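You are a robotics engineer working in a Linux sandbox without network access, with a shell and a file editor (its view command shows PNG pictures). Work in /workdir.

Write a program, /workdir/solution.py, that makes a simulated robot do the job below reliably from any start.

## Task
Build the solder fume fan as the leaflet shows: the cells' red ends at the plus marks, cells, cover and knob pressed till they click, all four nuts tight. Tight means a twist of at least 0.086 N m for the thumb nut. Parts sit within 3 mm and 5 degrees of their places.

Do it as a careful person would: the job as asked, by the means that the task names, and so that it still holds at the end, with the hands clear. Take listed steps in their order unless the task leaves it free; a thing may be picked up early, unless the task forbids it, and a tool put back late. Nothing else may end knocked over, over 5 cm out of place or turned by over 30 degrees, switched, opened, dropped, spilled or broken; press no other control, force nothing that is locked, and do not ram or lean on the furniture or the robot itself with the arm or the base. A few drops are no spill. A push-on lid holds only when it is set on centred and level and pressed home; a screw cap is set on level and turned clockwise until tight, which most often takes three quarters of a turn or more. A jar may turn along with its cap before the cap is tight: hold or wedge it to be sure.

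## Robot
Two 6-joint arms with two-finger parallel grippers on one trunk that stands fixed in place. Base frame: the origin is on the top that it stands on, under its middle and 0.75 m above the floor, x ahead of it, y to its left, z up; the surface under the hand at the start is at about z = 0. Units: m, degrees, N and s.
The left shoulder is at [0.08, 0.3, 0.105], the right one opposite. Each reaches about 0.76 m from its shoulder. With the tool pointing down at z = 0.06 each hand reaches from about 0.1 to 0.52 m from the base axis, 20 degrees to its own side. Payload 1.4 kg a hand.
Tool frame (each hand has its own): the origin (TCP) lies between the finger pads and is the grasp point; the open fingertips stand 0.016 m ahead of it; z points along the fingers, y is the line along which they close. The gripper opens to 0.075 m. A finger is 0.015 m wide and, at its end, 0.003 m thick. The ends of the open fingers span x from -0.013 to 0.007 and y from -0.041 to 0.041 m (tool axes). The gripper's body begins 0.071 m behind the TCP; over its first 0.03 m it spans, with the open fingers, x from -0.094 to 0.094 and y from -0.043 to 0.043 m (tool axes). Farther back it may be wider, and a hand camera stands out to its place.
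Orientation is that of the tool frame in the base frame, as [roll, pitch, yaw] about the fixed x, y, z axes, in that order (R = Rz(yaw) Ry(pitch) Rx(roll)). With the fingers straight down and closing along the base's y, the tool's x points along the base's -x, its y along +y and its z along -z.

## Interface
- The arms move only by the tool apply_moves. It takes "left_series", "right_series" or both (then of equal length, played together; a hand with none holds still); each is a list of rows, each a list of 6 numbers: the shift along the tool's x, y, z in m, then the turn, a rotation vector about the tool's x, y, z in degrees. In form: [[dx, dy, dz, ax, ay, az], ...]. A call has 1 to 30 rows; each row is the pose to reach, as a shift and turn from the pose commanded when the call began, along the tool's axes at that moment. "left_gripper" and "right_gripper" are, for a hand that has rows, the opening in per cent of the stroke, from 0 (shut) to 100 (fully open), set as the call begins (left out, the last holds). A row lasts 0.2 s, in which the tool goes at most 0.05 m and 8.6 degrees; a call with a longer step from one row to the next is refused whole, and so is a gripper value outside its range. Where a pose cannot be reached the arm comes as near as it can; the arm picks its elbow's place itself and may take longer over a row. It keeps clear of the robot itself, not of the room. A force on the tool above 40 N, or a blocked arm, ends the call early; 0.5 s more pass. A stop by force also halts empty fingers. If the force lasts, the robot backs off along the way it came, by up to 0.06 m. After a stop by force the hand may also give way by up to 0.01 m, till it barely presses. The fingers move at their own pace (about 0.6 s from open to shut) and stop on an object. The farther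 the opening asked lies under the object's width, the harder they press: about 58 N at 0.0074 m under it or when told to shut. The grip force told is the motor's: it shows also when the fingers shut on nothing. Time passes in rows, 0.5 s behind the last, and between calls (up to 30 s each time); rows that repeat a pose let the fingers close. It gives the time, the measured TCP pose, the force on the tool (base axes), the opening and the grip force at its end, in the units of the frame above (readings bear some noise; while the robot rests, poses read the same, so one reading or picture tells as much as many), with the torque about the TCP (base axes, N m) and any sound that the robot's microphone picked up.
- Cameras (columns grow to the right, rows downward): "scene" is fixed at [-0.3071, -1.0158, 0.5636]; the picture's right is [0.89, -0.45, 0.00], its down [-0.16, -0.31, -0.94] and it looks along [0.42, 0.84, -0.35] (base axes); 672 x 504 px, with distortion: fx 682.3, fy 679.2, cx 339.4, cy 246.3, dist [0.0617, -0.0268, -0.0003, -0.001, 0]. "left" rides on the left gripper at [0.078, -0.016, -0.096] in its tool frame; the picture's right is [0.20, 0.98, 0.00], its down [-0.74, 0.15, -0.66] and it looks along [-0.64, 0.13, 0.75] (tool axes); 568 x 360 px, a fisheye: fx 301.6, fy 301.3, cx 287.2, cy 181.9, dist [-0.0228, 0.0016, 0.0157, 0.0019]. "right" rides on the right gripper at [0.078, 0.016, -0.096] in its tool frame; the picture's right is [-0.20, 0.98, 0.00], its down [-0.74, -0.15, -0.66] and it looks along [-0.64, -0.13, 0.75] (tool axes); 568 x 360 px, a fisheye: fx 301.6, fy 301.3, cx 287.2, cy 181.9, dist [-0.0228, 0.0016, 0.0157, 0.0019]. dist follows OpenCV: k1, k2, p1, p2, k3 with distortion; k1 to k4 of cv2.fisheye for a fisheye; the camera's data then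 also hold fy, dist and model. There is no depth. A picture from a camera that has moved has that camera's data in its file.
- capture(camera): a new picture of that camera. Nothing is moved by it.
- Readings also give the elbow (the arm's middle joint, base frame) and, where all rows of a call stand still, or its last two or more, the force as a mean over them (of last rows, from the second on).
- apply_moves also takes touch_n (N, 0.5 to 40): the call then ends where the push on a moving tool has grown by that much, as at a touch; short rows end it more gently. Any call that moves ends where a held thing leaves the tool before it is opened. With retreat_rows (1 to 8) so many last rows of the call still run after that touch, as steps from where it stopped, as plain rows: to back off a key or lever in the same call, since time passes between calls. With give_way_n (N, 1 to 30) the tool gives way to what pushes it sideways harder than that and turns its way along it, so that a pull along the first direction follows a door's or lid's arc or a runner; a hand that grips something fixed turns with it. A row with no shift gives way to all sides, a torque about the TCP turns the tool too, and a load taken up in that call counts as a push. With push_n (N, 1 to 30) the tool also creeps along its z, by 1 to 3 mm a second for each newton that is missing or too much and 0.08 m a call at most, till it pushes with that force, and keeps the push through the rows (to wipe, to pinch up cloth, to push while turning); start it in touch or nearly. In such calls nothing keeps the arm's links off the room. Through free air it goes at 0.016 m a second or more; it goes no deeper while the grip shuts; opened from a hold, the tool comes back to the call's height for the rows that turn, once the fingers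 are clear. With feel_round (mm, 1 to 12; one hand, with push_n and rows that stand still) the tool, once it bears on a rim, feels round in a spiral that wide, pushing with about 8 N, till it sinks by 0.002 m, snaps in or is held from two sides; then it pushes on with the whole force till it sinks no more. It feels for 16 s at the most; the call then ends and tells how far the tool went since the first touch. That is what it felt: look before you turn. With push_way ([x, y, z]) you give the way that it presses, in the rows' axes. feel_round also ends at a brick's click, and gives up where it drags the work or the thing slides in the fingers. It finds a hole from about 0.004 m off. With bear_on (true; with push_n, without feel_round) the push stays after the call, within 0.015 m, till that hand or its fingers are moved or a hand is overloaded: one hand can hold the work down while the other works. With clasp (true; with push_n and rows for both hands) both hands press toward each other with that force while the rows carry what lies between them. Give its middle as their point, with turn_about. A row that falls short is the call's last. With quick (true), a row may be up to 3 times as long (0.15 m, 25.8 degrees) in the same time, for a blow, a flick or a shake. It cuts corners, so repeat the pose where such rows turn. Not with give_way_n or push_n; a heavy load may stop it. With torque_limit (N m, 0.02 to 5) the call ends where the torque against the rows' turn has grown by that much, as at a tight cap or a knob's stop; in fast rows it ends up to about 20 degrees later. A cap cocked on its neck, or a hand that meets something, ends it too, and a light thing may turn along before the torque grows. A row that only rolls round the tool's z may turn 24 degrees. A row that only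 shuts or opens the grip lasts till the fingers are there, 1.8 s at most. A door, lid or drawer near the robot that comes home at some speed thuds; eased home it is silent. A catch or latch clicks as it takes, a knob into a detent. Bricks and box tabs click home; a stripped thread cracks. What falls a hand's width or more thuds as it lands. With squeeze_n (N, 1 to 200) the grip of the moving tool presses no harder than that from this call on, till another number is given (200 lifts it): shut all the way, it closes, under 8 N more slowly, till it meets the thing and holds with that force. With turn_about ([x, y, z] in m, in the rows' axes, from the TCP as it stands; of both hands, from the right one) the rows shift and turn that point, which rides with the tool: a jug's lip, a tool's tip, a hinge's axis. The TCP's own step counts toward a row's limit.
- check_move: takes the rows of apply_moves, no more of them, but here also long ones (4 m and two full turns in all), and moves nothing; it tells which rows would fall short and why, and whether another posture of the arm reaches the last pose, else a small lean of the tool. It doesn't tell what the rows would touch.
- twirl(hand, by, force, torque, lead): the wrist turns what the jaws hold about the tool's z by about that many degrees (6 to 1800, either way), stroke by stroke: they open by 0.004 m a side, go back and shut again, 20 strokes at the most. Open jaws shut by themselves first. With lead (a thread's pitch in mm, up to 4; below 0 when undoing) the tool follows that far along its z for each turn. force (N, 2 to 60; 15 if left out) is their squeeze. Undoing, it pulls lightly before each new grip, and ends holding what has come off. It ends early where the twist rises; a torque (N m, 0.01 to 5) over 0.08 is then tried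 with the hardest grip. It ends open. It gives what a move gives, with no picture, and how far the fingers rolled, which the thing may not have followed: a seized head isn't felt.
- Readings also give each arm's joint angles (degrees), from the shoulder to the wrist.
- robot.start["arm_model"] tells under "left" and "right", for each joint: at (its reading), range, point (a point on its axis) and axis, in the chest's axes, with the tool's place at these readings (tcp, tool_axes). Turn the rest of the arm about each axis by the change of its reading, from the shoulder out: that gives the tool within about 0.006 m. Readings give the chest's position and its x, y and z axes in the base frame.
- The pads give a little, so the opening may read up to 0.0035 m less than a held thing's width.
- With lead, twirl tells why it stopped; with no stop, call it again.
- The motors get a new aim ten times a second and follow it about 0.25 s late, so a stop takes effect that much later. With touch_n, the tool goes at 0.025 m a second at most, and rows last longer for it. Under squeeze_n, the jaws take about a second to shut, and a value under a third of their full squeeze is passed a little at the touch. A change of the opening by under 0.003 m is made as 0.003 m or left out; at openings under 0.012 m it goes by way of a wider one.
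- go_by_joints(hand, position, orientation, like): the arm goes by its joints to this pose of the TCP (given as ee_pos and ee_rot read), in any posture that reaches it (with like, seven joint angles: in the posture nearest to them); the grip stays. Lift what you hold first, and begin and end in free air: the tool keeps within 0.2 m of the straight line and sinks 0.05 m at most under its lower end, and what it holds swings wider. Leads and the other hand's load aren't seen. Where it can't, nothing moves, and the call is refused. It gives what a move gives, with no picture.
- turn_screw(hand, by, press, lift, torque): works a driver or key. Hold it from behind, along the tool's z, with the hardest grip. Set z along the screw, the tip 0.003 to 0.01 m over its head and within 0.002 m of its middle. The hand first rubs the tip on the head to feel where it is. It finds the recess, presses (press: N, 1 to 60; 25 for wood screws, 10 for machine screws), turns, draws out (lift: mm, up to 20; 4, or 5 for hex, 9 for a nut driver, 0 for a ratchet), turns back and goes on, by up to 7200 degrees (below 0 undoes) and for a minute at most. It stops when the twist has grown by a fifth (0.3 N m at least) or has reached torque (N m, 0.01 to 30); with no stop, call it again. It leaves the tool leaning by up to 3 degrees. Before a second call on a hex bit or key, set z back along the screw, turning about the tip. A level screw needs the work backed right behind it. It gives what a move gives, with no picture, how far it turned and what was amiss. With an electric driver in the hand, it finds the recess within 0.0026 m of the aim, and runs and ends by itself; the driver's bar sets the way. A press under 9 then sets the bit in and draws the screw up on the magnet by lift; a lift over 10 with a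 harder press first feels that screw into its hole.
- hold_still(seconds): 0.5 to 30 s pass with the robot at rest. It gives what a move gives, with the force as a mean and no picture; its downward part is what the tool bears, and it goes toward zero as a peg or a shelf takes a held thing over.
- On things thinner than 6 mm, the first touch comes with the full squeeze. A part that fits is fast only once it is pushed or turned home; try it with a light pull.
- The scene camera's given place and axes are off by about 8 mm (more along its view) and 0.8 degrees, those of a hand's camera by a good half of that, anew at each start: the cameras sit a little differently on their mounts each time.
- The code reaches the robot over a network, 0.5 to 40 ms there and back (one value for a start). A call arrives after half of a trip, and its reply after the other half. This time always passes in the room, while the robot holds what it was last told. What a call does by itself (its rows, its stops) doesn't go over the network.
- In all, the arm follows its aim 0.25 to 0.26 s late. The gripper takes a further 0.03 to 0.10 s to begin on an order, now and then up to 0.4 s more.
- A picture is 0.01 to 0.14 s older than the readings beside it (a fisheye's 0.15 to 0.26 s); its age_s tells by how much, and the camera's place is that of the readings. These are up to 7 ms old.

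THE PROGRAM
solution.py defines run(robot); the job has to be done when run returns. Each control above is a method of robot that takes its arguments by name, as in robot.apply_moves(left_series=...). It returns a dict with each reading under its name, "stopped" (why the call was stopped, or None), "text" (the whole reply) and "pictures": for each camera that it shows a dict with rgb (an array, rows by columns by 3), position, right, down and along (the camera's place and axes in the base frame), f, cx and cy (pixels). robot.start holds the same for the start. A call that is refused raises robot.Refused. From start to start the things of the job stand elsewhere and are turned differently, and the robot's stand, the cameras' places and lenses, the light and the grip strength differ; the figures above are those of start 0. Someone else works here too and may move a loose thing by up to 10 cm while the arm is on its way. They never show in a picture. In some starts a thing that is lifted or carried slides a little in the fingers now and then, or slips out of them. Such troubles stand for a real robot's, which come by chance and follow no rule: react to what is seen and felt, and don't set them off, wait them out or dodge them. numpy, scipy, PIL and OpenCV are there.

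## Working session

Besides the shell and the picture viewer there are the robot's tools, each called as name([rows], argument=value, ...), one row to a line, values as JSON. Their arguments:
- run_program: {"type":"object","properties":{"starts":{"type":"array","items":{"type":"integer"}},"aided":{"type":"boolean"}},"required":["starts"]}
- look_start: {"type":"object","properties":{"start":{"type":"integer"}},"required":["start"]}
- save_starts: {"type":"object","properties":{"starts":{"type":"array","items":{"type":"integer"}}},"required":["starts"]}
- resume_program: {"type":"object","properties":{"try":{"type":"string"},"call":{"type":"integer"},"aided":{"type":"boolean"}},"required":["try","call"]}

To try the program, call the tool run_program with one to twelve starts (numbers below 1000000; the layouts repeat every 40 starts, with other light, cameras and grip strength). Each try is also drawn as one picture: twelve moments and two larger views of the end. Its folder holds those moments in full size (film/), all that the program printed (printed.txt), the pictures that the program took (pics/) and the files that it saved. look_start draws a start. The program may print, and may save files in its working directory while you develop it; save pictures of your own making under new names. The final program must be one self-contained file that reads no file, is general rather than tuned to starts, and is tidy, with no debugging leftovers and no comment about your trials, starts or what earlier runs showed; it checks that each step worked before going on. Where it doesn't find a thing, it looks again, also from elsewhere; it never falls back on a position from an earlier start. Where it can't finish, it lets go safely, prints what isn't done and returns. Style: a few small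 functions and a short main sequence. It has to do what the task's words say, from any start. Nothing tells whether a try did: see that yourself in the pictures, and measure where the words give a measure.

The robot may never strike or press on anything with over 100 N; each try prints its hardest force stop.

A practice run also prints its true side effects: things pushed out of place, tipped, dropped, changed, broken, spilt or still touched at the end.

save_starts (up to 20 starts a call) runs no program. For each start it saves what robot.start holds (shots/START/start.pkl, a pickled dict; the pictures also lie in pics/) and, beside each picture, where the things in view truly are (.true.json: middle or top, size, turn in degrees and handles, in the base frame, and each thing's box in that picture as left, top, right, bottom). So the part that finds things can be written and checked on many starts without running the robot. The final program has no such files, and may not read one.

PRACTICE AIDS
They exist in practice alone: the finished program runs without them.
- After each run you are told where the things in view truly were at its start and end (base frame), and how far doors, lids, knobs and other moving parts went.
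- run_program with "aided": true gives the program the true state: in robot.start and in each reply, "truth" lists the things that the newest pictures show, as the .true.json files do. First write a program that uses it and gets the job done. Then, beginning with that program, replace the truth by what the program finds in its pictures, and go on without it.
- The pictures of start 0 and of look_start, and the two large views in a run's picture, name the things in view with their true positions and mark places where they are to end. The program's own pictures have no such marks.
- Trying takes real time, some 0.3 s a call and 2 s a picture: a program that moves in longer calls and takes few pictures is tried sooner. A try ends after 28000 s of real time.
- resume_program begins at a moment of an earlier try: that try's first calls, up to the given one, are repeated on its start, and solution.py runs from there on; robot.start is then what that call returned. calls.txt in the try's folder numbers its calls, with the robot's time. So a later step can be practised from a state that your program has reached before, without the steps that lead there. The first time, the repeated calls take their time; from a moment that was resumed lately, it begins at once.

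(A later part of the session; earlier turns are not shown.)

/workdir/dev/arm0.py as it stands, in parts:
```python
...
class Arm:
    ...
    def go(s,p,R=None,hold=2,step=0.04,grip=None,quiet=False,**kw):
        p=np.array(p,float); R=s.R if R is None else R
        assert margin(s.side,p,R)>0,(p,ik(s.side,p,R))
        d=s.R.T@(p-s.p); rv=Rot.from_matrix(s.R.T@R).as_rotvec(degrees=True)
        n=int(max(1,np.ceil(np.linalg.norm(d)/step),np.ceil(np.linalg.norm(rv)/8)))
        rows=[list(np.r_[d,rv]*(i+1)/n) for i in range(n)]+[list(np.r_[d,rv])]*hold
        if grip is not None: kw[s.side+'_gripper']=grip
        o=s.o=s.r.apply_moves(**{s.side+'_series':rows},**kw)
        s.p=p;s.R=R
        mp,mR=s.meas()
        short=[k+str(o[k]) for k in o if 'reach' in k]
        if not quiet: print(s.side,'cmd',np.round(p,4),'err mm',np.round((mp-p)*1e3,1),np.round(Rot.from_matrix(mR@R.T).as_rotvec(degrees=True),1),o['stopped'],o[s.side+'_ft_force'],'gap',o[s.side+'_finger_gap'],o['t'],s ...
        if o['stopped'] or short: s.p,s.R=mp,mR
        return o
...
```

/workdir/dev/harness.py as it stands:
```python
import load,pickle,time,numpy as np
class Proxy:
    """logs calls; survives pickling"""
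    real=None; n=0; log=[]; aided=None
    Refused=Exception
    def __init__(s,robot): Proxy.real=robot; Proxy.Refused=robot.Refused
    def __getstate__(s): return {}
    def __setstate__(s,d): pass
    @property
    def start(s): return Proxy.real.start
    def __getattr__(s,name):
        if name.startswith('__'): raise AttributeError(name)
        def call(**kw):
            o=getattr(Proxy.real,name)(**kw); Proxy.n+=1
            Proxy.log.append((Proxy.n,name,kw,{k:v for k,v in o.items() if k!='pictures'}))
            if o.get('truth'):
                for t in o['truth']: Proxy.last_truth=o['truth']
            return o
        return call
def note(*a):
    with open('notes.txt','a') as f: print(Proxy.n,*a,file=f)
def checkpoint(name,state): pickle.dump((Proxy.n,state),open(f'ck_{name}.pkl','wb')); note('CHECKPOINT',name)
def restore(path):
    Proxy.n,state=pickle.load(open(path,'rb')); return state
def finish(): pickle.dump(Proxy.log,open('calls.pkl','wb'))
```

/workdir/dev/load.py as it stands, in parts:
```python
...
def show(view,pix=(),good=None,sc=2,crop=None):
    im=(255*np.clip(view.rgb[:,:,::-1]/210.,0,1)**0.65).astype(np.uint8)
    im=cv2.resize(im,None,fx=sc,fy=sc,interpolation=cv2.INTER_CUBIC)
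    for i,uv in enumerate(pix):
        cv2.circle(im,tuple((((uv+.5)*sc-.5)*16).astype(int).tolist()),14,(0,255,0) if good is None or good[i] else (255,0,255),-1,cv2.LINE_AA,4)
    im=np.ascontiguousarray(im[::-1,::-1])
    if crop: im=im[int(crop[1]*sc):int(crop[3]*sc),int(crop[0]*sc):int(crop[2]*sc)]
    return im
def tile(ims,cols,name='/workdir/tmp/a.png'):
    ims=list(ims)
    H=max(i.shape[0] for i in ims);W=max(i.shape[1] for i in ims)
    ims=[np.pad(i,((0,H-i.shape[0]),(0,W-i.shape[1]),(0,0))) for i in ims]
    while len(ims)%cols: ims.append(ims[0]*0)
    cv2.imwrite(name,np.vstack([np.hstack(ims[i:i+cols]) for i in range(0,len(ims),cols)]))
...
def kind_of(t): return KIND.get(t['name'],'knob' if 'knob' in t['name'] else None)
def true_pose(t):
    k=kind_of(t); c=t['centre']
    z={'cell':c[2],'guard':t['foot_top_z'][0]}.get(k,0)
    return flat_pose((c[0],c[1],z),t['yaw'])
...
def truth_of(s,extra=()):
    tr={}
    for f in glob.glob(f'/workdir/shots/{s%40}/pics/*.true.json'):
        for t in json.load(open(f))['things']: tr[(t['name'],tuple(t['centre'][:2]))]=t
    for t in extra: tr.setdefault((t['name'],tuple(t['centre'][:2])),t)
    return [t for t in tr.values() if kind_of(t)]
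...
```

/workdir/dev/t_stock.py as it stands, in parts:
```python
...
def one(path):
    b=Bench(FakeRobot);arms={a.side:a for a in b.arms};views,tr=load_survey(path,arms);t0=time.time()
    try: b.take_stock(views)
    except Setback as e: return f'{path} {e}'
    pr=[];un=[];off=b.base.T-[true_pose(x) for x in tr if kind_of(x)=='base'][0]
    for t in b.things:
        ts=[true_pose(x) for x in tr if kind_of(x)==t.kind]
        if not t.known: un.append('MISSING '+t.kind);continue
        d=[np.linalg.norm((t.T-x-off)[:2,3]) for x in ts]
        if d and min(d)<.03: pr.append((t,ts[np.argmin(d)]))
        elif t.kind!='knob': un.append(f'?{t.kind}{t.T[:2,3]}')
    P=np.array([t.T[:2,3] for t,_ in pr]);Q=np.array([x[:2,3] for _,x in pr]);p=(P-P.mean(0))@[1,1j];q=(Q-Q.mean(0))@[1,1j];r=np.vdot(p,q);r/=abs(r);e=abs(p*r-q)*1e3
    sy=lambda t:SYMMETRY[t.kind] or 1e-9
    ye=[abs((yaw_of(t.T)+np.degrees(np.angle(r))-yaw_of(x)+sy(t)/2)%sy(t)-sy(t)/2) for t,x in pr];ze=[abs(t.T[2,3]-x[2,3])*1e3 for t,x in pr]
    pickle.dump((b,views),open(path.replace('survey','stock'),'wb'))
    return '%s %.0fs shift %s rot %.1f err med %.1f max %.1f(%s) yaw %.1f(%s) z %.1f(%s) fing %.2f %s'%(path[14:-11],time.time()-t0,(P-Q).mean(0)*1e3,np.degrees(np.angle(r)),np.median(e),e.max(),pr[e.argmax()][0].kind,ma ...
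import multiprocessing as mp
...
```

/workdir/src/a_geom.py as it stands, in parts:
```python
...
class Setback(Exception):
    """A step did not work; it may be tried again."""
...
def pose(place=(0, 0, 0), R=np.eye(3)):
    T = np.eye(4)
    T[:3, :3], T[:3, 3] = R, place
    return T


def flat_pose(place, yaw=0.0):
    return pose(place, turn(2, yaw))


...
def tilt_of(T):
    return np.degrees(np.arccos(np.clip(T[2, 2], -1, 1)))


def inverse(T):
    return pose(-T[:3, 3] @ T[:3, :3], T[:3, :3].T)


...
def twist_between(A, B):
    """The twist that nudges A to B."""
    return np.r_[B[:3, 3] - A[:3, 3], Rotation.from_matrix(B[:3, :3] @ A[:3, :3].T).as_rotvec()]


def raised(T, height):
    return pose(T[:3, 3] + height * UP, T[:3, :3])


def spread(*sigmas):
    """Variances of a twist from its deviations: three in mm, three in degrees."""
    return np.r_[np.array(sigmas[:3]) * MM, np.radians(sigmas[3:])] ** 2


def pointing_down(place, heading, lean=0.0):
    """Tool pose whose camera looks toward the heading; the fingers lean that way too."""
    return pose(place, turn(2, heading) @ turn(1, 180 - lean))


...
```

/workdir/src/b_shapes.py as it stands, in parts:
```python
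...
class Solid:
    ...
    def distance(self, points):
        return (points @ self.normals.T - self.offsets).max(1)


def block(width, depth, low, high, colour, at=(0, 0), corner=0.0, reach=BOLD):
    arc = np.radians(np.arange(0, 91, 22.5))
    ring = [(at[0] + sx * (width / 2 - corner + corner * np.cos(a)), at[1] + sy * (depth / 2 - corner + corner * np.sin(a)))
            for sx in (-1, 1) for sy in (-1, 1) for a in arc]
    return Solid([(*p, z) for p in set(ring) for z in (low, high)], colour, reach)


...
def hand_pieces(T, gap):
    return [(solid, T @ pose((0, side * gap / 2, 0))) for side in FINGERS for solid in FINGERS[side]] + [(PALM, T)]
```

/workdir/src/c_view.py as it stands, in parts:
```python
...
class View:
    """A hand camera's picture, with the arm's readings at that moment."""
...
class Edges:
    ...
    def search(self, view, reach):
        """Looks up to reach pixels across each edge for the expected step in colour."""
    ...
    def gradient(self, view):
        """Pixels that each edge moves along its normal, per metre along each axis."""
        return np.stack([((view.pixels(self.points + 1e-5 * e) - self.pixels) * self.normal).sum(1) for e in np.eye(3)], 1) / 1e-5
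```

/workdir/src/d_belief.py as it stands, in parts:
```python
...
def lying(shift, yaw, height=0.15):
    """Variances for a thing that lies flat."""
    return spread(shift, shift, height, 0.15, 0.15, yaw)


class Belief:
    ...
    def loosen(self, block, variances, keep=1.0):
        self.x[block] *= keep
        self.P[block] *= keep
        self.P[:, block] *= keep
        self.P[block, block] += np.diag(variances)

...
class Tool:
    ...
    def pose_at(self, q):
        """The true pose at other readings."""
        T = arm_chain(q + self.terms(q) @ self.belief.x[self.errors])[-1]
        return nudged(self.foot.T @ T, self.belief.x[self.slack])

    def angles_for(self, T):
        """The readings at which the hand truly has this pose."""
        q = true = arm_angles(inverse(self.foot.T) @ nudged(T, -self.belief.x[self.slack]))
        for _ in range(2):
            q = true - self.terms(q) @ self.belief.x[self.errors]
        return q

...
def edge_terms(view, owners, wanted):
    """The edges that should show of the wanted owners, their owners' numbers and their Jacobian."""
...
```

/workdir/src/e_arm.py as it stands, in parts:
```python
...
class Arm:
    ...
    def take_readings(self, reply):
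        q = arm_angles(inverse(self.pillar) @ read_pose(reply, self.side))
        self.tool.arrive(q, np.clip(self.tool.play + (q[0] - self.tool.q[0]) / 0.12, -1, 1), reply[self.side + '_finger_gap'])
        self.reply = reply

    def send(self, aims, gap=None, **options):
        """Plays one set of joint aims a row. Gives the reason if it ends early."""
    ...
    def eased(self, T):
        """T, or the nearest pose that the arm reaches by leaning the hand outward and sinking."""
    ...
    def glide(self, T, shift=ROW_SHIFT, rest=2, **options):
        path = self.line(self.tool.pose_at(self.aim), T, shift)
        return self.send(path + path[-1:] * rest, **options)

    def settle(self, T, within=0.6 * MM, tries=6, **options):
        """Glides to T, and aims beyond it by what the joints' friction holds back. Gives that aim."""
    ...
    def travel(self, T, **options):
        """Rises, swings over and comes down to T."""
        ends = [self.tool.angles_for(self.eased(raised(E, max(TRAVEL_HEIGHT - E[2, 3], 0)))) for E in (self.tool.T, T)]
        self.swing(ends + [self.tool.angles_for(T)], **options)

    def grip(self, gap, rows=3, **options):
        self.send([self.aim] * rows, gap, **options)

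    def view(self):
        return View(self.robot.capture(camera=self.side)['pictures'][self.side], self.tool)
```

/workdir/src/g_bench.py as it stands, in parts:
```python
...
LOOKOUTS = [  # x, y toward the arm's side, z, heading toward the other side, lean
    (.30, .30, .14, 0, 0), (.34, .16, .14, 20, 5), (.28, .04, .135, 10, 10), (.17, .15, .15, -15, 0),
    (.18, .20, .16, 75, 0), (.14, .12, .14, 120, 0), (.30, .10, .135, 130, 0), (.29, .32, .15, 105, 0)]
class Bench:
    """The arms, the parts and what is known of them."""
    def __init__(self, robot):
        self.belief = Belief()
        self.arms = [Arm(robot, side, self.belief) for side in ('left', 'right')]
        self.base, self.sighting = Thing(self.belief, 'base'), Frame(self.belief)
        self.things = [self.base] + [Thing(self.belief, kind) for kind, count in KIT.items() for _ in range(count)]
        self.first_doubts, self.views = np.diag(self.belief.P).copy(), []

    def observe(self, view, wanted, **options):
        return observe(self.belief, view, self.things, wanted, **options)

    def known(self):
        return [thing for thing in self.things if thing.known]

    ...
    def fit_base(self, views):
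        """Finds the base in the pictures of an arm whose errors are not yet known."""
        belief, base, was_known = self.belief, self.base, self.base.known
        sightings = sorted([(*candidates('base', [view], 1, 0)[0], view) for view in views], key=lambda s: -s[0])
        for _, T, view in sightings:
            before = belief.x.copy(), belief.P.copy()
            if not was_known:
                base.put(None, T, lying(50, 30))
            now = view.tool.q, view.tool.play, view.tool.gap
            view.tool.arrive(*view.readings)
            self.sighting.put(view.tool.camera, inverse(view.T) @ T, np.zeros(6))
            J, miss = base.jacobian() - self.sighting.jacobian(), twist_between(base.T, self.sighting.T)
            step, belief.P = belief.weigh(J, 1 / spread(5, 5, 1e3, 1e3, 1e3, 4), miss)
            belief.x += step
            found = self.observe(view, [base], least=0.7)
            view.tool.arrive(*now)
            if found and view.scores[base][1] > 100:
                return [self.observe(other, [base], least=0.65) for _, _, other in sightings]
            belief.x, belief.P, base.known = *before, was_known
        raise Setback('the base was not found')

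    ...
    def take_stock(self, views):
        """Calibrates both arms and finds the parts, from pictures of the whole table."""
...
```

```bash
cd /workdir; cat > src/h_plan.py <<'EOF'
# ---------------------------------------------------------------- choosing grips

GRIPS = {  # width, height of the fingertips over the part's origin, step between headings, opening to each side
    'cell': (18, -4, 180, 4), 'cover': (58, 11, 180, 7), 'knob': (16.5, 4, 15, 6), 'spacer': (12.8, 2, 15, 6),
    'fan': (60, 12, 90, 7), 'frame': (60, 3.5, 90, 7), 'filter': (39, 3.5, 90, 6), 'guard': (60, 0, 90, 7),
    'nut': (16.9, 3.5, 15, 6)}
BODY = [block(188, 86, -101, -71, 'finger'), block(175, 90, -170, -101, 'finger', (8, 0))]
TRUNK = np.array([(0.01, 0, z, 0.055) for z in (0, 0.03, 0.06)]
                 + [(0.03 - 0.3 * z, 0, z, 0.028) for z in np.arange(0.09, 0.36, 0.02)]
                 + [(0.06, y, z, 0.055) for y in (-0.3, 0.3) for z in (0, 0.04, 0.08, 0.12)])  # spheres


def open_gap(kind):
    return (GRIPS[kind][0] + 2 * GRIPS[kind][3]) * MM


def grips(kind):
    """Tool poses in a part's frame, in groups that differ only by the part's symmetry."""
    groups = {}
    for heading, lean in itertools.product(range(0, 360, GRIPS[kind][2]), (0, 10, 20, 30)):
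        tip = (0, 0, (GRIPS[kind][1] + 0.08 * lean) * MM)
        groups.setdefault((lean, heading % (SYMMETRY[kind] or 1)), []).append(
            pointing_down(tip, heading, lean) @ pose(-FINGER_TIP * MM * UP))
    return groups


@functools.cache
def hand_points(gap):
    """Points on the edges of the hand, in the tool frame."""
    pieces = hand_pieces(np.eye(4), gap)[:-1] + [(solid, np.eye(4)) for solid in BODY]
    return np.concatenate([act(T, solid.points[::1 if solid.centre[2] > -0.01 else 4]) for solid, T in pieces]), pieces


def trunk_clearance(T):
    centres = act(inverse(T), TRUNK[:, :3])
    return min((solid.distance(act(inverse(place), centres)) - TRUNK[:, 3]).min() for solid, place in hand_points(0.075)[1])


class Planner:
    """Rates hand poses by the room that the joints and the things around leave them."""

    def __init__(self, bench, moved):
        self.bench = bench
        self.pieces = [(solid, T) for thing in bench.known() if thing is not moved for solid, T in thing.pieces()
                       if not solid.painted]
        self.centres = np.array([act(T, solid.centre) for solid, T in self.pieces])
        self.radii = np.array([solid.radius for solid, _ in self.pieces])

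    def clearance(self, T, gap):
        """The least distance from the hand to the other parts."""
        points, own = hand_points(gap)
        points = act(T, points)
        near = [self.pieces[k] for k in np.flatnonzero(np.linalg.norm(self.centres - T[:3, 3], axis=1) < self.radii + 0.13)]
        if not near:
            return 1.0
        theirs = act(inverse(T), np.concatenate([act(place, solid.points) for solid, place in near]))
        return min([solid.distance(act(inverse(place), points)).min() for solid, place in near]
                   + [solid.distance(theirs - place[:3, 3]).min() for solid, place in own])

    def cost(self, arm, T, gap, rise):
        """What speaks against a hand pose from which the hand has to rise straight up."""
        angles = [arm.tool.angles_for(E) for E in (T, raised(T, rise))]
        room = min(map(joint_room, angles))
        if room < 1.5:
            return np.inf
        points = act(T, hand_points(gap)[0])
        to_leaflet = (0.5 + 0.55 * points[:, 2] - points[:, 0]).min()
        return (4 / room + (angles[0][5] / 120) ** 2 + 3 * np.exp(-self.clearance(T, gap) / (3 * MM))
                + np.exp(-trunk_clearance(T) / (10 * MM)) + np.exp(-to_leaflet / (20 * MM)))

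    def best(self, arm, poses, gap, rise):
        return min(((self.cost(arm, T, gap, rise), k) for k, T in enumerate(poses)))

    def carry(self, kind, start, goal, rise):
        """The best way to bring a part from one pose to another in one grip: its cost, the arm and the grip."""
        options = []
        for arm, ((lean, _), group) in itertools.product(self.bench.arms, grips(kind).items()):
            cost, k = self.best(arm, [start @ G for G in group], open_gap(kind), 12 * MM)
            if cost < np.inf:
                cost += self.best(arm, [goal @ G for G in group], (GRIPS[kind][0] + 4) * MM, rise)[0]
            options.append((cost + (lean / 15) ** 2, arm, group[k]))
        return min(options, key=lambda option: option[0])
EOF
cat > dev/t_plan.py <<'EOF'
from load import *
SE=[('cell',(*(HOLDER+BAYS[0]),27),.02),('cell',(*(HOLDER+BAYS[1]),27),.02),('cover',(*HOLDER,16),.025),('knob',(*SHAFT,18),.015)]+[('spacer',(*(STACK+h),16),.063) for h in HOLES]+[('fan',(*STACK,25),.054),('frame',(*STACK,50),.03),('filter',(*STACK,52),.018),('guard',(*STACK,62),.017)]+[('nut',(*(STACK+h),67),.012) for h in HOLES]
def one(s):
    b=Bench(FakeRobot)
    for t in truth_of(s):
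        th=[x for x in b.things if x.kind==kind_of(t) and not x.known]
        if th: th[0].put(None,true_pose(t),np.zeros(6))
    out=[];t0=time.time()
    rods=act(b.base.T,np.c_[STACK+HOLES,np.zeros(4)]*MM);r=np.min([np.hypot(*(rods-a.pillar[:3,3])[:,:2].T) for a in b.arms],0)
    for kind,at,rise in SE:
        c=[x for x in b.things if x.kind==kind and x.known and not x.parent]
        if not c: out.append('   -   ');continue
        th=c[0];seat=pose(np.array(at)*MM)
        cost,arm,G=Planner(b,th).carry(kind,th.T,b.base.T@seat,rise)
        out.append('%s%d %4.1f'%(arm.side[0],round((180-tilt_of(G))/10),min(cost,99)))
        th.put(b.base,seat,np.zeros(6))
    return '%2d %.2f '%(s,r.max())+'|'.join(out)+' %.0fs'%(time.time()-t0)
import multiprocessing as mp
print('        '+'|'.join('%-7s'%k[0] for k in SE))
with mp.Pool(2) as p:
    for r in p.imap(one,range(40)): print(r)
EOF
cd dev; python3 t_plan.py
```

```text
        cell   |cell   |cover  |knob   |spacer |spacer |spacer |spacer |fan    |frame  |filter |guard  |nut    |nut    |nut    |nut    
 0 0.27 l0  2.0|l0  1.5|r0  0.8|   -   |r0  1.5|r0  1.7|l0  1.6|r0  1.8|l1  2.3|r1  2.8|r1 22.9|r0  2.7|r0  1.3|r0  2.6|l0  1.2|l0  1.3 10s
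 1 0.40 l0  1.5|l0  1.4|r0  1.2|   -   |r1  2.4|l2  5.0|r2  4.0|r0  3.2|l1  2.8|r1  2.2|r0 18.8|l1  2.7|l0  8.2|l0  1.2|l0  2.1|r0  1.3 8s
 2 0.36 l0  1.2|l0  2.0|r0  1.3|   -   |r1  2.1|r0  1.5|l0  1.6|r0  1.4|l1  2.8|r0  1.4|r0 19.3|l1  2.7|l1  2.4|l1  1.5|l0  1.3|r1  1.4 9s
 3 0.35 l0  1.4|l0  2.6|r0  1.0|   -   |r0  1.4|r0  2.0|l0  1.7|r0  1.4|l1  2.1|r1  2.4|r0 18.7|l1  2.7|l1  1.6|l2  3.7|r0  1.3|r1  1.4 9s
 4 0.36 l0  1.3|l0  2.9|r0  1.0|   -   |r0  1.6|r0  1.6|r0  1.6|r0  1.4|l1  1.8|r1  2.3|r0 19.4|l1  2.7|r0  2.1|l0  1.4|l0  1.2|r1  1.4 10s
 5 0.35 l0  1.7|l0  2.0|r0  0.8|   -   |l3  9.1|r0  1.5|r0  1.6|r1  3.7|l1  2.1|l1  2.5|r0 19.0|l1  2.7|r0  1.4|r0  1.4|l1  1.3|r1  1.3 9s
 6 0.37 l0  1.4|l0  2.0|r0  1.3|   -   |r0  2.5|l1  1.8|r2  4.0|r0  1.4|l1  2.6|r0  1.6|r0 18.7|l1  2.7|r0  2.4|l0  1.4|l0  1.2|r1  1.4 10s
 7 0.33 l0  1.7|l0  1.7|r0  1.3|   -   |r0  1.5|r0  1.7|l1  1.9|r0  3.0|l1  2.2|r0  1.3|r0 18.6|l0  2.4|l1  3.0|l0  1.3|l0  1.1|l0  1.1 8s
 8 0.27 l0  2.0|l0  1.9|r0  1.3|r0  2.7|r0  1.5|r0  1.6|l2  5.8|   -   |l1  1.9|r0  1.2|r0 20.4|r0  2.5|r1  2.0|r0  1.1|r1  1.4|r0  1.1 9s
 9 0.34 l0  1.4|l0  2.0|r0  1.0|   -   |r0  1.5|r0  1.5|r0  1.9|r1  1.9|l1  1.7|r1  2.6|r0 23.3|l1  2.7|l1  2.4|r0  1.3|l1  1.3|r0  1.2 9s
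10 0.34 l0  1.4|l0  1.7|l1  1.3|   -   |l0  1.7|l0  1.6|l0  1.7|l0  1.7|l0  1.2|l0  1.6|l0 20.4|l0  2.2|l0  2.5|l0  3.1|l0  1.3|l0  1.1 9s
11 0.35 l0  1.2|l0 99.0|r0  1.2|   -   |l0  1.8|r1  3.8|r0  3.4|l1  1.8|l1  2.1|r1  2.3|l0 20.9|l0  2.3|l0  1.0|l0  4.6|r0  1.4|l0  1.0 11s
12 0.37 l0  1.4|l0  2.0|r0  1.0|   -   |r0  2.4|r0  6.6|l0  1.8|r0  1.4|l1  2.7|r0  1.2|r1 20.9|l0  2.5|r0  1.7|l0  1.4|l0  1.1|l0  1.4 9s
13 0.33 l0  1.3|l0  2.4|r0  1.1|   -   |r0  1.5|r0  1.8|r0  1.7|r0  1.4|l1  2.1|r1  2.2|r0 19.0|l1  2.7|l1  2.4|r0  3.5|l0  1.3|r1  1.3 9s
14 0.36 l0  1.4|l0  1.7|r0  1.1|   -   |r1  1.9|l1  1.8|l0  1.6|r2  4.4|l1  1.9|r1  2.0|r1 22.7|l0  2.4|l0  2.0|l0  1.3|l0  1.1|l0  1.3 8s
15 0.29 r1  2.3|l0  2.2|r1  1.5|   -   |r0 54.4|r0  1.4|r0  1.8|r0  1.5|l2  2.7|r1  2.3|r0 18.6|r0  2.6|r0  1.2|r0  1.4|l1  1.4|r1  1.3 8s
16 0.34 l0  2.3|l0 99.0|r1  1.8|   -   |r0  1.7|r0  1.7|r0  1.7|r0  1.7|l1  3.1|r0  1.2|r0 19.0|r0  2.7|r0  3.2|r1  1.7|l0  1.3|r1  1.3 9s
17 0.37 l0  1.5|l0  1.8|r1  1.3|   -   |r0  1.6|l0  1.5|l0  1.4|r0  1.7|l1  1.8|l1  2.2|r0 18.7|l0  2.3|l0  1.6|l0  1.8|l0  1.1|l0  1.2 10s
18 0.31 l0  2.3|l0  1.3|r0  1.2|   -   |l0  4.2|r0  1.5|r0  2.1|r2  5.2|l1  3.2|r1  2.8|r0 19.0|l0  2.5|l0  4.9|l0  1.2|l0  1.0|l0  1.4 9s
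19 0.37 l0  2.1|l0  2.0|r0  1.3|   -   |r0  1.7|r0  2.2|l0  1.5|r0  2.1|l1  2.0|r1  2.1|r0 20.0|l0  2.5|l1  1.5|l0  2.7|l0  1.2|l0  1.3 10s
20 0.28 r1  2.1|l1  1.5|r0  1.3|r0  0.9|r0  2.5|r0  1.9|r0  2.4|   -   |l1  2.7|r1  2.9|r0 19.7|r0  2.4|r0  1.2|r0  1.0|r0  1.2|l0  1.2 8s
21 0.36 l0  1.4|l0  2.0|r0  1.2|   -   |r0  1.7|l2  3.9|r0  1.8|r0  1.9|l1  2.5|r1  2.5|r0 18.8|l1  2.7|l1  1.9|l2  3.7|l0  1.3|r1  1.3 8s
22 0.35 l0  1.4|l0  2.1|r0  1.0|   -   |r0  1.4|r0  1.5|l0  1.5|r0  2.2|l1  3.0|r1  2.4|r0 18.6|l1  2.7|r0  3.2|l1  3.6|l0  1.2|l1  1.4 8s
23 0.36 l0  1.5|l0  1.8|r1  1.2|   -   |l2  5.2|l0  1.7|l0  1.5|r0  1.5|l1  2.7|r1  1.7|l0 18.9|l0  2.4|l0 25.7|l0  1.1|l0  1.0|l0  1.2 8s
24 0.31 r2  4.5|l0  1.5|r0  2.0|l0  1.4|l1  2.9|l1  3.5|r1  2.4|   -   |l1  2.8|l1  1.8|r0 19.9|l0  2.4|l0  6.7|l0  1.7|l0  1.1|l0  1.0 8s
25 0.37 l0  1.4|l0  2.2|r0  0.9|   -   |r2  4.2|r0  1.7|r0  1.6|r1  3.3|l1  1.8|l1  2.2|r0 18.8|l1  2.7|r0  1.3|l1  1.5|l0  1.4|l1  1.5 9s
26 0.34 l0  3.4|l1  2.2|r0  2.1|   -   |r0  1.5|r0  1.8|r0  2.3|r0  1.6|l1  1.5|r1  2.8|r0 18.7|l0  2.4|r0  1.3|l0  1.1|l0  1.3|l0  1.3 9s
27 0.35 l0  1.4|l0  1.8|r1  1.3|   -   |l2  4.0|l0  1.7|l0  1.8|l0  1.6|l0  1.2|l0  1.3|r0 19.6|l0  2.2|l0  1.5|l0  1.5|l0  2.6|l0  1.7 10s
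28 0.36 l0  1.4|l0  1.9|r0  1.1|   -   |l1  1.8|l0  1.8|l0  1.4|r0  1.5|l1  1.7|l1  2.1|r0 19.2|l0  2.4|l0  1.9|l0  1.4|l0  1.6|l0  1.3 8s
29 0.33 l0  3.8|l1  3.1|r0  2.7|   -   |r0  1.7|r0  1.6|l1  1.8|   -   |l0  1.2|r0  1.1|r0 18.8|l0  2.3|l0  1.2|l0  1.1|l0  1.2|   -    8s
30 0.34 l0  3.2|l0  1.5|r1  1.5|r0  1.0|r0  1.5|l0  1.7|r0  2.3|   -   |l1  1.9|r1  2.3|r0 19.1|l0  2.4|l0  1.3|l0  1.4|l0  1.4|l0  1.1 8s
31 0.34 l0  1.4|l0  2.0|r0  1.0|   -   |r0  2.0|r0  1.6|r0  1.8|l3  9.4|l1  1.7|r1  3.1|r0 18.8|l1  2.7|r3  8.3|r0  1.7|l0  1.3|r2  4.3 7s
32 0.30 l1  1.5|l1  1.7|r0  0.8|r0  2.1|r0  1.5|r0  2.1|r0  2.0|   -   |l1  1.8|r1  1.8|r0 18.7|l0  2.5|l0  1.4|l0  1.2|l0  1.5|   -    5s
33 0.35 l0  1.9|l0  1.4|r0  1.1|   -   |r1  1.8|r0  1.5|l0  1.8|r1  1.9|l1  1.8|r1  1.8|r0 20.5|l0  2.3|l0  3.3|l0  1.1|l0  1.1|l0  1.3 8s
34 0.36 l0  1.4|l0  1.9|r0  1.0|l0  2.0|r0  1.4|r0  1.7|l0  1.9|   -   |l1  1.8|r1  2.0|r0 18.9|l1  2.6|l1  1.6|l1  1.4|   -   |   -    5s
35 0.32 l0  1.5|l0  2.8|r0  1.6|   -   |l0  3.3|l0  1.5|l0  1.8|r0  1.5|l0  1.2|r1  1.6|r0 18.9|l0  2.3|l0 14.5|l0  1.4|l0  1.1|l0  1.0 8s
36 0.35 l0  1.4|l0  1.9|r0  1.2|l0  2.1|r0  1.7|l0  2.0|   -   |   -   |l1  2.0|l1  2.5|r0 18.7|r0  2.5|r0  2.2|r0  1.3|l0  1.2|r1  1.5 7s
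37 0.36 l0  1.3|l0 99.0|r1  1.4|   -   |l1  3.8|r1  2.2|r1  2.3|l0  1.6|l1  2.2|l1  3.2|l0 18.9|l0  2.5|r0  1.8|l0  1.2|r3  8.3|l0  1.2 7s
38 0.35 l0  1.3|l0  2.3|r0  1.0|l0  2.3|r2  6.4|r0  1.5|l1  5.5|r0  1.3|l0  1.5|r1  1.7|r0 18.7|l0  2.4|l2  3.5|l0  1.5|l0  1.2|   -    9s
39 0.34 l0  1.4|l0  1.8|l0  1.0|   -   |l0  1.6|r0  1.7|l0  1.6|r0  1.4|l0  1.2|r1  1.6|l0 18.7|l0  2.2|l0  2.3|l0  1.3|l0  8.6|l0  3.0 7s
```

```bash
cd /workdir; python3 - <<'EOF'
s=open('src/g_bench.py').read()
s=s.replace('''    def known(self):''','''    def look(self, arm, **options):
        """Takes a picture. Gives the things that show where they should."""
        self.view = arm.view()
        return self.observe(self.view, self.known(), **options)

    def park(self, arm):
        arm.travel(pointing_down((0.27, 0.37 * arm.sign, 0.16), 15 * arm.sign), gap=0.075)

    def survey(self):
        """Pictures of the whole table."""
        views = []
        for arm in self.arms:
            for x, y, z, heading, lean in LOOKOUTS:
                arm.travel(arm.eased(pointing_down((x, arm.sign * y, z), -arm.sign * heading, lean)))
                views.append(arm.view())
            self.park(arm)
        return views

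    def known(self):''')
s=s.replace("        self.first_doubts, self.views = np.diag(self.belief.P).copy(), []","        self.first_doubts, self.view = np.diag(self.belief.P).copy(), None")
open('src/g_bench.py','w').write(s)
EOF
cat > dev/xp.py <<'EOF'
from load import *
from harness import *
import load
def f(v,k=1e3): return np.array2string(np.asarray(v)*k,precision=1,separator=' ')
def tw(t): return f(t[:3])+f(np.degrees(t[3:]),1)
def state(arm,tag):
    r=arm.reply;s=arm.side
    note(tag,'t%.0f'%r['t'],'tcp',f(arm.tool.T[:3,3]),'aim-read',tw(twist_between(arm.tool.T,arm.tool.pose_at(arm.aim))),'F',f(r[s+'_ft_force'],1),'Tq',np.round(r[s+'_torque'],2),'gap %.1f'%(r[s+'_finger_gap']*1e3),'gf',r[s+'_grasp_force'],
         {k:v for k,v in r.items() if not k.startswith(('left_','right_','chest')) and k not in('t','text','pictures','truth') and v is not None})
def snap(b,tag):
    v=b.view;e,o,J=edge_terms(v,[v.tool]+b.known(),[v.tool]+b.known())
    cv2.imwrite(f's_{Proxy.n:03d}_{tag}.jpg',show(v,e.pixels,sc=2))
def look(b,arm,tag,*things):
    before=[inverse(arm.tool.T)@t.T for t in things]
    good=b.look(arm);snap(b,tag)
    note(tag,'look','fing %.2f'%b.view.scores[arm.tool][0],*[(t.kind,t in good,np.round(b.view.scores.get(t,(0,0)),2).tolist(),'moved',tw(twist_between(B,inverse(arm.tool.T)@t.T))) for t,B in zip(things,before)])
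    return good
def pick(b,arm,thing,G):
    gap=open_gap(thing.kind);top=max(s.points[:,2].max() for s in thing.solids)-GRIPS[thing.kind][1]*MM
    for other in b.arms:
        if other is not arm and np.linalg.norm(other.tool.T[:2,3]-(.27,.37*other.sign))>.05: b.park(other)
    arm.travel(arm.eased(raised(thing.T@G,top+.03)),gap=gap)
    b.belief.loosen(thing.block,lying(1.5,1))
    if thing not in look(b,arm,'pick1',thing): raise Setback('not seen')
    arm.glide(raised(thing.T@G,top+.004));look(b,arm,'pick2',thing)
    arm.settle(thing.T@G,within=1*MM,tries=3,shift=.01);state(arm,'down');look(b,arm,'pick3',thing)
    note('miss',tw(twist_between(thing.T@G,arm.tool.T)))
    arm.grip(0,rows=5);state(arm,'shut')
    hold(b,arm,thing)
    arm.glide(arm.eased(raised(arm.tool.T,.03)));state(arm,'lifted');look(b,arm,'held',thing)
    note('in hand',tw(twist_between(inverse(G),thing.local)))
def hold(b,arm,thing):
    H=inverse(arm.tool.T)@thing.T
    if SYMMETRY[thing.kind]:
        k=np.abs(H[1,:3]).argmax();a=H[:3,k]*np.sign(H[1,k])
        H[:3,:3]=Rotation.align_vectors([(0,1,0)],[a])[0].as_matrix()@H[:3,:3]
    H[1,3]=0
    thing.put(arm.tool,H,spread(.7,.25,.6,.4,1,.4))
def seat_pose(b,arm,thing,seat,rise):
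    sy=SYMMETRY[thing.kind] or 15
    seats=[seat@flat_pose((0,0,0),a) for a in range(0,360,sy)]
    c,k=Planner(b,thing).best(arm,[b.base.T@s@inverse(thing.local) for s in seats],(GRIPS[thing.kind][0]+4)*MM,rise)
    note('seat cost',c);return seats[k]
def off(b,thing,seat): return twist_between(seat,inverse(b.base.T)@thing.T)
def hover(b,arm,thing,seat,rise):
    goal=lambda h: raised(b.base.T@seat@inverse(thing.local),h)
    arm.travel(arm.eased(goal(rise+.015)))
    b.belief.loosen(b.base.block,lying(1,.5));b.belief.loosen(thing.block,spread(.5,.05,.5,.1,1,.1))
    look(b,arm,'hov1',thing,b.base)
    arm.settle(goal(rise),tries=2);look(b,arm,'hov2',thing,b.base)
    if np.linalg.norm(off(b,thing,seat)[:2])>.5*MM: arm.settle(goal(rise),within=.5*MM)
    note('over seat',tw(off(b,thing,seat)));return goal
def push(arm,force,rows=8,**kw):
    arm.send([arm.aim]*rows,push_n=force,push_way=[float(x) for x in -arm.tool.T[2,:3]],**kw)
def get(b,kind): return [t for t in b.things if t.kind==kind and t.known and not t.parent]
def plan(b,kind,seat,rise):
    o=[(*Planner(b,t).carry(kind,t.T,b.base.T@seat,rise),t) for t in get(b,kind)]
    c,arm,G,t=min(o,key=lambda x:x[0]);note('plan',kind,c,arm.side,'lean',180-tilt_of(G));return arm,G,t
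def let_go(b,arm,thing,seat,gap=None):
    T=inverse(b.base.T)@thing.T
    arm.grip(gap or open_gap(thing.kind),rows=4);state(arm,'open')
    thing.put(b.base,seat,spread(.7,.7,2,1,1,1))
    arm.glide(arm.eased(raised(arm.tool.T,.04)));look(b,arm,'placed',thing,b.base);note('placed off',tw(off(b,thing,seat)))
def S(x,y,z): return pose(np.array((x,y,z))*MM)
EOF
cat > solution.py <<'EOF'
import sys; sys.path.insert(0,'/workdir/dev')
from xp import *
def run(robot):
    r=Proxy(robot);b=Bench(r)
    try:
        b.take_stock(b.survey());b.view=None;checkpoint('stock',b)
        seat=S(*(HOLDER+BAYS[0]),27)
        arm,G,t=plan(b,'cell',seat,.02);pick(b,arm,t,G)
        goal=hover(b,arm,t,seat,.018);checkpoint('cell',(b,arm,t,seat))
        arm.glide(goal(-.002),shift=.004,touch_n=6);state(arm,'touch');note(arm.reply['text']);note(tw(off(b,t,seat)))
        look(b,arm,'touch',t,b.base)
        for F in (8,12,16,22):
            push(arm,F);state(arm,'push%d'%F);note(tw(off(b,t,seat)))
            if 'click' in arm.reply['text']: note(arm.reply['text']);break
        arm.send([arm.aim]*2);state(arm,'rest')
        look(b,arm,'pushed',t,b.base);note(tw(off(b,t,seat)))
        let_go(b,arm,t,seat)
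    finally: finish()
EOF
```

```text
(no output)
```

run_program(starts=[0])

```text
start 0: the program ran to its end; ended at 108 s after 60 calls; force stops 0; side effects: ff base is still touched; picture: runs/011_start0/film.png
truly, at the start (base frame, m): fume fan base middle [0.19, -0.067, 0.037], turned -170.0 degrees; rubber spacer middle [0.224, 0.082, 0.005], turned 175.0 degrees; rubber spacer middle [0.174, 0.088, 0.005], turned 149.0 degrees; rubber spacer middle [0.181, 0.051, 0.005], turned 111.0 degrees; rubber spacer middle [0.32, -0.083, 0.005], turned 92.0 degrees; square fan middle [0.465, 0.112, 0.013], turned -55.0 degrees; filter frame middle [0.471, -0.158, 0.006], turned -156.0 degrees; carbon filter middle [0.042, -0.099, 0.005], turned -76.0 degrees; fan guard middle [0.368, 0.022, 0.016], turned -92.0 degrees; round cell middle [0.352, 0.121, 0.014], turned -92.0 degrees; round cell middle [0.39, 0.12, 0.014], turned 88.0 degrees; thumb nut middle [0.135, 0.119, 0.006], turned 124.0 degrees; thumb nut middle [0.123, 0.021, 0.006], turned -149.0 degrees; thumb nut middle [0.195, 0.136, 0.006], turned -33.0 degrees; thumb nut middle [0.273, 0.154, 0.006], turned 137.0 degrees; cell cover middle [0.34, -0.17, 0.012], turned -139.0 degrees
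truly, at the end (base frame, m): fume fan base middle [0.19, -0.067, 0.037], turned -170.0 degrees; rubber spacer middle [0.224, 0.082, 0.005], turned 175.0 degrees; rubber spacer middle [0.174, 0.088, 0.005], turned 149.0 degrees; rubber spacer middle [0.181, 0.051, 0.005], turned 111.0 degrees; rubber spacer middle [0.32, -0.083, 0.005], turned 92.0 degrees; square fan middle [0.465, 0.112, 0.013], turned -55.0 degrees; filter frame middle [0.471, -0.158, 0.006], turned -156.0 degrees; carbon filter middle [0.042, -0.099, 0.005], turned -76.0 degrees; fan guard middle [0.368, 0.022, 0.016], turned -92.0 degrees; round cell middle [0.352, 0.121, 0.014], turned -92.0 degrees; round cell middle [0.233, -0.083, 0.027], turned -170.0 degrees; thumb nut middle [0.135, 0.119, 0.006], turned 124.0 degrees; thumb nut middle [0.123, 0.021, 0.006], turned -149.0 degrees; thumb nut middle [0.195, 0.136, 0.006], turned -33.0 degrees; thumb nut middle [0.273, 0.154, 0.006], turned 137.0 degrees; cell cover middle [0.34, -0.17, 0.012], turned -139.0 degrees
```

```bash
cd /workdir/runs/011_start0; cat notes.txt; cat > /workdir/dev/sn.py <<'EOF'
import sys,glob,cv2,numpy as np
# sn.py dir cols scale [crop x0 y0 x1 y1 in 568x360] -- patterns
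a=sys.argv[1:];i=a.index('--');d,cols,sc=a[0],int(a[1]),float(a[2]);crop=[int(x)*2 for x in a[3:i]]
fs=sorted({f for p in a[i+1:] for f in glob.glob(f'{d}/s_*{p}*.jpg')});ims=[]
for f in fs:
    im=cv2.imread(f)
    if crop: im=im[crop[1]:crop[3],crop[0]:crop[2]]
    im=cv2.resize(im,None,fx=sc/2,fy=sc/2,interpolation=cv2.INTER_AREA);cv2.putText(im,f.split('/s_')[-1][:-4],(3,12),0,.4,(0,255,255),1);ims.append(im)
while len(ims)%cols: ims.append(ims[0]*0)
cv2.imwrite('/workdir/tmp/a.png',np.vstack([np.hstack(ims[k:k+cols]) for k in range(0,len(ims),cols)]))
EOF
python3 /workdir/dev/sn.py . 3 1.3 130 60 440 300 -- pick3 held hov2 touch pushed placed
```

```text
34 CHECKPOINT stock
34 plan cell 1.6148590286871514 left lean 0.0
36 pick1 look fing 0.90 ('cell', True, [0.64, 94.61], 'moved', '[0.8 0.2 0.5][-0.1  0.1 -0.1]')
38 pick2 look fing 0.62 ('cell', True, [0.63, 98.13], 'moved', '[ 0.2 -0.2  0.1][-0.   0.1 -0.1]')
40 down t82 tcp [394.3 115.   27.5] aim-read [ 1.3  0.1 -2.9][ 0.2  0.2 -0. ] F [-1.  -0.2  0.3] Tq [ 0.04  0.01 -0.01] gap 25.9 gf 0.1 {"left joints allow a turn about the tool's z of": [50.0, -180.0]}
41 pick3 look fing 0.42 ('cell', True, [0.6, 99.98], 'moved', '[-0.6  0.  -0. ][0.  0.1 0. ]')
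41 miss [-0.7  0.3  1.6][-0.4 -0.2  0. ]
42 shut t84 tcp [394.5 115.4  26.1] aim-read [ 1.1  0.1 -1.7][ 0.1  0.  -0. ] F [ 1.5 -0.8  0.9] Tq [-0.04  0.02  0.03] gap 16.9 gf 57.7 {"left joints allow a turn about the tool's z of": [50.0, -180.0]}
43 lifted t86 tcp [394.3 115.6  52.5] aim-read [ 0.2 -0.1  3.7][-0.3 -0.4 -0. ] F [-0.9  0.1 -1. ] Tq [ 0.02 -0.04 -0.01] gap 16.9 gf 57.9 {"left joints allow a turn about the tool's z of": [50.0, -180.0]}
44 held look fing 0.76 ('cell', True, [0.76, 77.96], 'moved', '[-0.5  0.1  0.2][ 0.  -0.4  0.1]')
44 in hand [-0.7  0.1  0.6][ 0.  -0.2  0.1]
46 hov1 look fing 0.81 ('cell', True, [0.94, 78.09], 'moved', '[-0.   0.   0.3][-0.   0.5 -0.1]') ('base', True, [0.89, 271.74], 'moved', '[ 0.7 -0.6 -0.6][0.1 0.2 0.1]')
49 hov2 look fing 0.75 ('cell', True, [0.91, 78.09], 'moved', '[-0.   0.   0.1][-0. -0. -0.]') ('base', True, [0.91, 283.96], 'moved', '[-0.  0. -0.][ 0.1  0.1 -0.1]')
49 over seat [ 0.1 -0.1 19.6][-0.1 -0.   0. ]
49 CHECKPOINT cell
50 touch t95 tcp [237.  -88.1  52.7] aim-read [0. 0. 0.][0. 0. 0.] F [-0.4  1.2 -1. ] Tq [-0.03  0.    0.01] gap 16.9 gf 57.7 {'stopped': "stopped in row 5 (left hand): the force on the tool changed by as much as was asked; the commanded pose now lies on the row's line, as far along as the tool got", "left joints allow a turn about the tool's z of": [190.0, -40.0], 'stopped in row 5 (left hand)': "the force on the tool changed by as much as was asked; the commanded pose now lies on the row's line, as far along as the tool got"}
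50 t: 95.2
left_ee_pos: [0.2332, -0.0855, 0.0535]
left_ee_rot: [-179.8, 0.9, -171.9]
left_ft_force: [-0.4, 1.2, -1.0]
left_torque: [-0.03, 0.0, 0.01]
left_finger_gap: 0.0169
left_grasp_force: 57.7
left_joint angles: [60.6, 38.2, 0.0, 69.6, 71.7, 90.7, 68.6]
left_elbow: [0.15, 0.14, 0.3119]
right_ee_pos: [0.2722, -0.3708, 0.1597]
right_ee_rot: [-179.7, -0.2, 165.2]
right_ft_force: [-1.1, 1.5, 0.1]
right_torque: [-0.02, 0.01, 0.01]
right_finger_gap: 0.0749
right_grasp_force: 0.0
right_joint angles: [-17.7, -0.5, 0.0, 97.2, 83.4, 90.3, -2.8]
right_elbow: [0.077, -0.305, 0.3689]
left joints allow a turn about the tool's z of: [190.0, -40.0]
chest position: [-0.0001, -0.0001, 0.105]
chest axes: [[1.0, 0.0, 0.0], [0.0, 1.0, 0.0], [0.0, 0.0, 1.0]]
stopped in row 5 (left hand): the force on the tool changed by as much as was asked; the commanded pose now lies on the row's line, as far along as the tool got
50 [-0.4  0.9 12.3][-0.1 -0.1  0. ]
51 touch look fing 0.75 ('cell', True, [0.91, 78.12], 'moved', '[ 0.1 -0.  -0.1][-0.   0.1 -0. ]') ('base', True, [0.89, 296.04], 'moved', '[-0.   0.1 -0. ][ 0.1  0.  -0. ]')
52 push8 t98 tcp [237.1 -87.9  44. ] aim-read [-0.  -0.4  8.7][0.3 0.2 0.1] F [ 1.5 -1.   5.3] Tq [ 0.06 -0.03  0.01] gap 16.9 gf 58.3 {"left joints allow a turn about the tool's z of": [190.0, -40.0]}
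52 [-0.5  0.8  3.6][ 0.2  0.  -0.1]
53 push12 t100 tcp [236.  -87.9  37.7] aim-read [ 0.3 -0.7 15. ][ 0.9 -0.1  0.1] F [ 2.3 -2.2 10.3] Tq [ 0.13 -0.08  0.  ] gap 16.9 gf 58.1 {"left joints allow a turn about the tool's z of": [190.0, -40.0], 'heard': 'snap'}
53 [ 0.7  0.8 -2.7][ 0.7 -0.4 -0.2]
54 push16 t102 tcp [235.8 -87.9  37.3] aim-read [ 0.3 -0.8 15.5][ 1.3 -0.   0.1] F [ 2.5 -1.7 14.5] Tq [ 0.15 -0.09  0.03] gap 16.9 gf 58.1 {"left joints allow a turn about the tool's z of": [190.0, -40.0]}
54 [ 0.8  0.7 -3.2][ 1.1 -0.4 -0.2]
55 push22 t104 tcp [235.9 -87.4  36.9] aim-read [ 0.3 -1.3 15.8][2.2 0.  0.1] F [ 1.   1.1 19. ] Tq [ 0.18 -0.11  0.03] gap 16.9 gf 58.1 {"left joints allow a turn about the tool's z of": [190.0, -40.0]}
55 [ 0.7  0.5 -3.5][ 2.  -0.5 -0.2]
56 rest t105 tcp [235.9 -87.4  36.8] aim-read [ 0.3 -1.3 15.9][2.2 0.  0.1] F [ 1.   0.8 20.2] Tq [ 0.17 -0.15  0.1 ] gap 16.9 gf 57.5 {"left joints allow a turn about the tool's z of": [190.0, -40.0]}
57 pushed look fing 0.68 ('cell', True, [0.88, 66.41], 'moved', '[ 0.1  0.  -0.1][-0.  0. -0.]') ('base', True, [0.89, 300.74], 'moved', '[ 1.6 -0.1  1.8][-0.1 -0.   0.2]')
57 [-0.9  0.1 -1.7][ 2.1 -0.6  0. ]
58 open t107 tcp [238.3 -88.1  34.8] aim-read [-0.7  0.2 19.7][2.5 0.4 0.2] F [ 0.7  2.9 16.7] Tq [0.33 0.02 0.05] gap 25.9 gf 0.4 {"left joints allow a turn about the tool's z of": [190.0, -40.0]}
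60 placed look fing 0.73 ('cell', True, [0.97, 84.7], 'moved', '[ 0.6 -0.4 -0.5][ 0.   0.9 -0.2]') ('base', True, [0.86, 313.66], 'moved', '[ 0.3 -0.1 -0.3][ 0. -0. -0.]')
60 placed off [0.2 0.3 0.1][ 0.  -1.   0.1]
```

View /workdir/tmp/a.png

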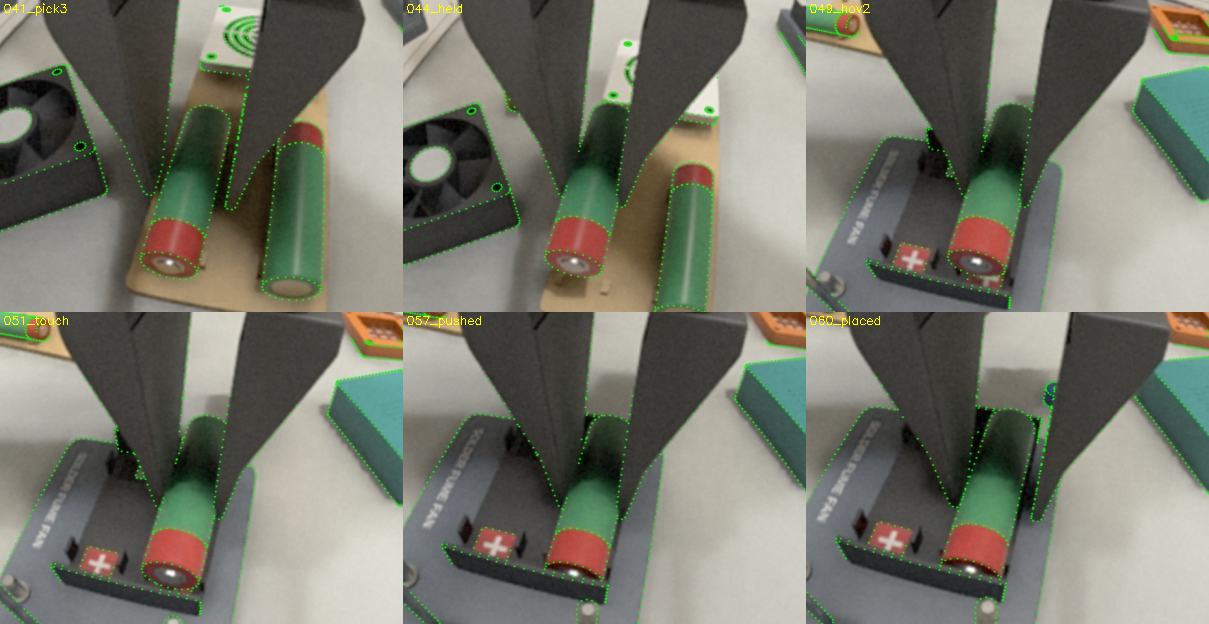

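```bash
cd /workdir/dev; cat >> load.py <<'EOF'
def pic_of(run,n,side):
    j=json.load(open(f'{run}/pics/{n:03d}_{side}.json'));j['rgb']=cv2.imread(f'{run}/pics/{n:03d}_{side}.png')[:,:,::-1];return j
EOF
cat > t_dbg.py <<'EOF'
from xp import *
run='/workdir/runs/011_start0'
b=restore(run+'/ck_stock.pkl');L={l[0]:l for l in pickle.load(open(run+'/calls.pkl','rb'))}
arm=b.arms[0]
for n in (36,38,41,44,46,49,60):
    arm.take_readings(L[n-1][3]);g=arm.tool.gap;v=View(pic_of(run,n,'left'),arm.tool)
    e,o,J=edge_terms(v,[arm.tool],[arm.tool]);e.search(v,np.full(len(o),3.))
    gr=e.gradient(v)@arm.tool.T[:3,:3];side=np.where(e.piece<4,1,-1);w=e.share*e.strength
    A=np.c_[gr[:,1]*(side>0),gr[:,1]*(side<0),gr[:,0],gr[:,2]];x=np.zeros(4)
    for _ in range(5):
        W=w/(0.3+(e.offset-A@x)**2);x=np.linalg.solve(A.T*W@A+np.eye(4)*1e6,A.T@(W*e.offset))
    print(n,g,f(x),np.sqrt(np.average((e.offset-A@x)**2,weights=W)).round(2),w.sum().round(),e.share.sum().round())
EOF
python3 t_dbg.py
```

```text
Traceback (most recent call last):
  File "/workdir/dev/t_dbg.py", line 6, in <module>
    arm.take_readings(L[n-1][3]);g=arm.tool.gap;v=View(pic_of(run,n,'left'),arm.tool)
                                                       ~~~~~~^^^^^^^^^^^^^^
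  File "/workdir/dev/load.py", line 65, in pic_of
    j=json.load(open(f'{run}/pics/{n:03d}_{side}.json'));j['rgb']=cv2.imread(f'{run}/pics/{n:03d}_{side}.png')[:,:,::-1];return j
                ~~~~^^^^^^^^^^^^^^^^^^^^^^^^^^^^^^^^^^^
FileNotFoundError: [Errno 2] No such file or directory: '/workdir/runs/011_start0/pics/036_left.json'
```

```bash
cd /workdir/dev; ls ../runs/011_start0/pics | grep png | tr '\n' ' '; sed -n '34,37p' ../runs/011_start0/calls.txt | cut -c1-200
```

```text
000_left.png 000_right.png 000_scene.png 002_left.png 004_left.png 007_left.png 009_left.png 012_left.png 014_left.png 017_left.png 019_left.png 023_right.png 025_right.png 028_right.png 030_right.png 033_right.png 035_right.png 038_right.png 040_right.png 045_left.png 047_left.png 051_left.png 054_left.png 057_left.png 060_left.png 062_left.png 070_left.png 073_left.png 34 51.6 s apply_moves
35 77.0 s apply_moves
36 77.0 s capture
37 78.8 s apply_moves
```

```bash
cd /workdir/dev; python3 - <<'EOF'
s=open('load.py').read()
s=s[:s.index('def pic_of')]+'''def pic_of(run,n):
    """picture taken by call n (by the proxy's count)"""
    caps=[l[0] for l in pickle.load(open(run+'/calls.pkl','rb')) if l[1]=='capture']
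    fs=sorted([x for x in glob.glob(run+'/pics/*.png') if '/000_' not in x],key=lambda x:int(x.split('/')[-1].split('_')[0]))[-len(caps):]
    p=fs[caps.index(n)];j=json.load(open(p[:-3]+'json'));j['rgb']=cv2.imread(p)[:,:,::-1];return j
'''
open('load.py','w').write(s)
EOF
sed -i "s/pic_of(run,n,'left')/pic_of(run,n)/" t_dbg.py; python3 t_dbg.py
```

```text
36 0.0259 [-0.   0.   0.1 -0.2] 0.34 124.0 132.0
38 0.0259 [ 0.  -0.  -0.2  0.1] 0.36 89.0 132.0
41 0.0259 [ 0.  -0.4 -0.3  0.3] 0.43 73.0 132.0
44 0.0169 [-0.   0.1 -0.1  0.1] 0.35 68.0 92.0
46 0.0169 [ 0.  -0.1 -0.1 -0.1] 0.38 70.0 92.0
49 0.0169 [-0.   0.  -0.1  0.1] 0.35 64.0 92.0
60 0.0259 [-0.  -0.   0.  -0.1] 0.36 99.0 132.0
```

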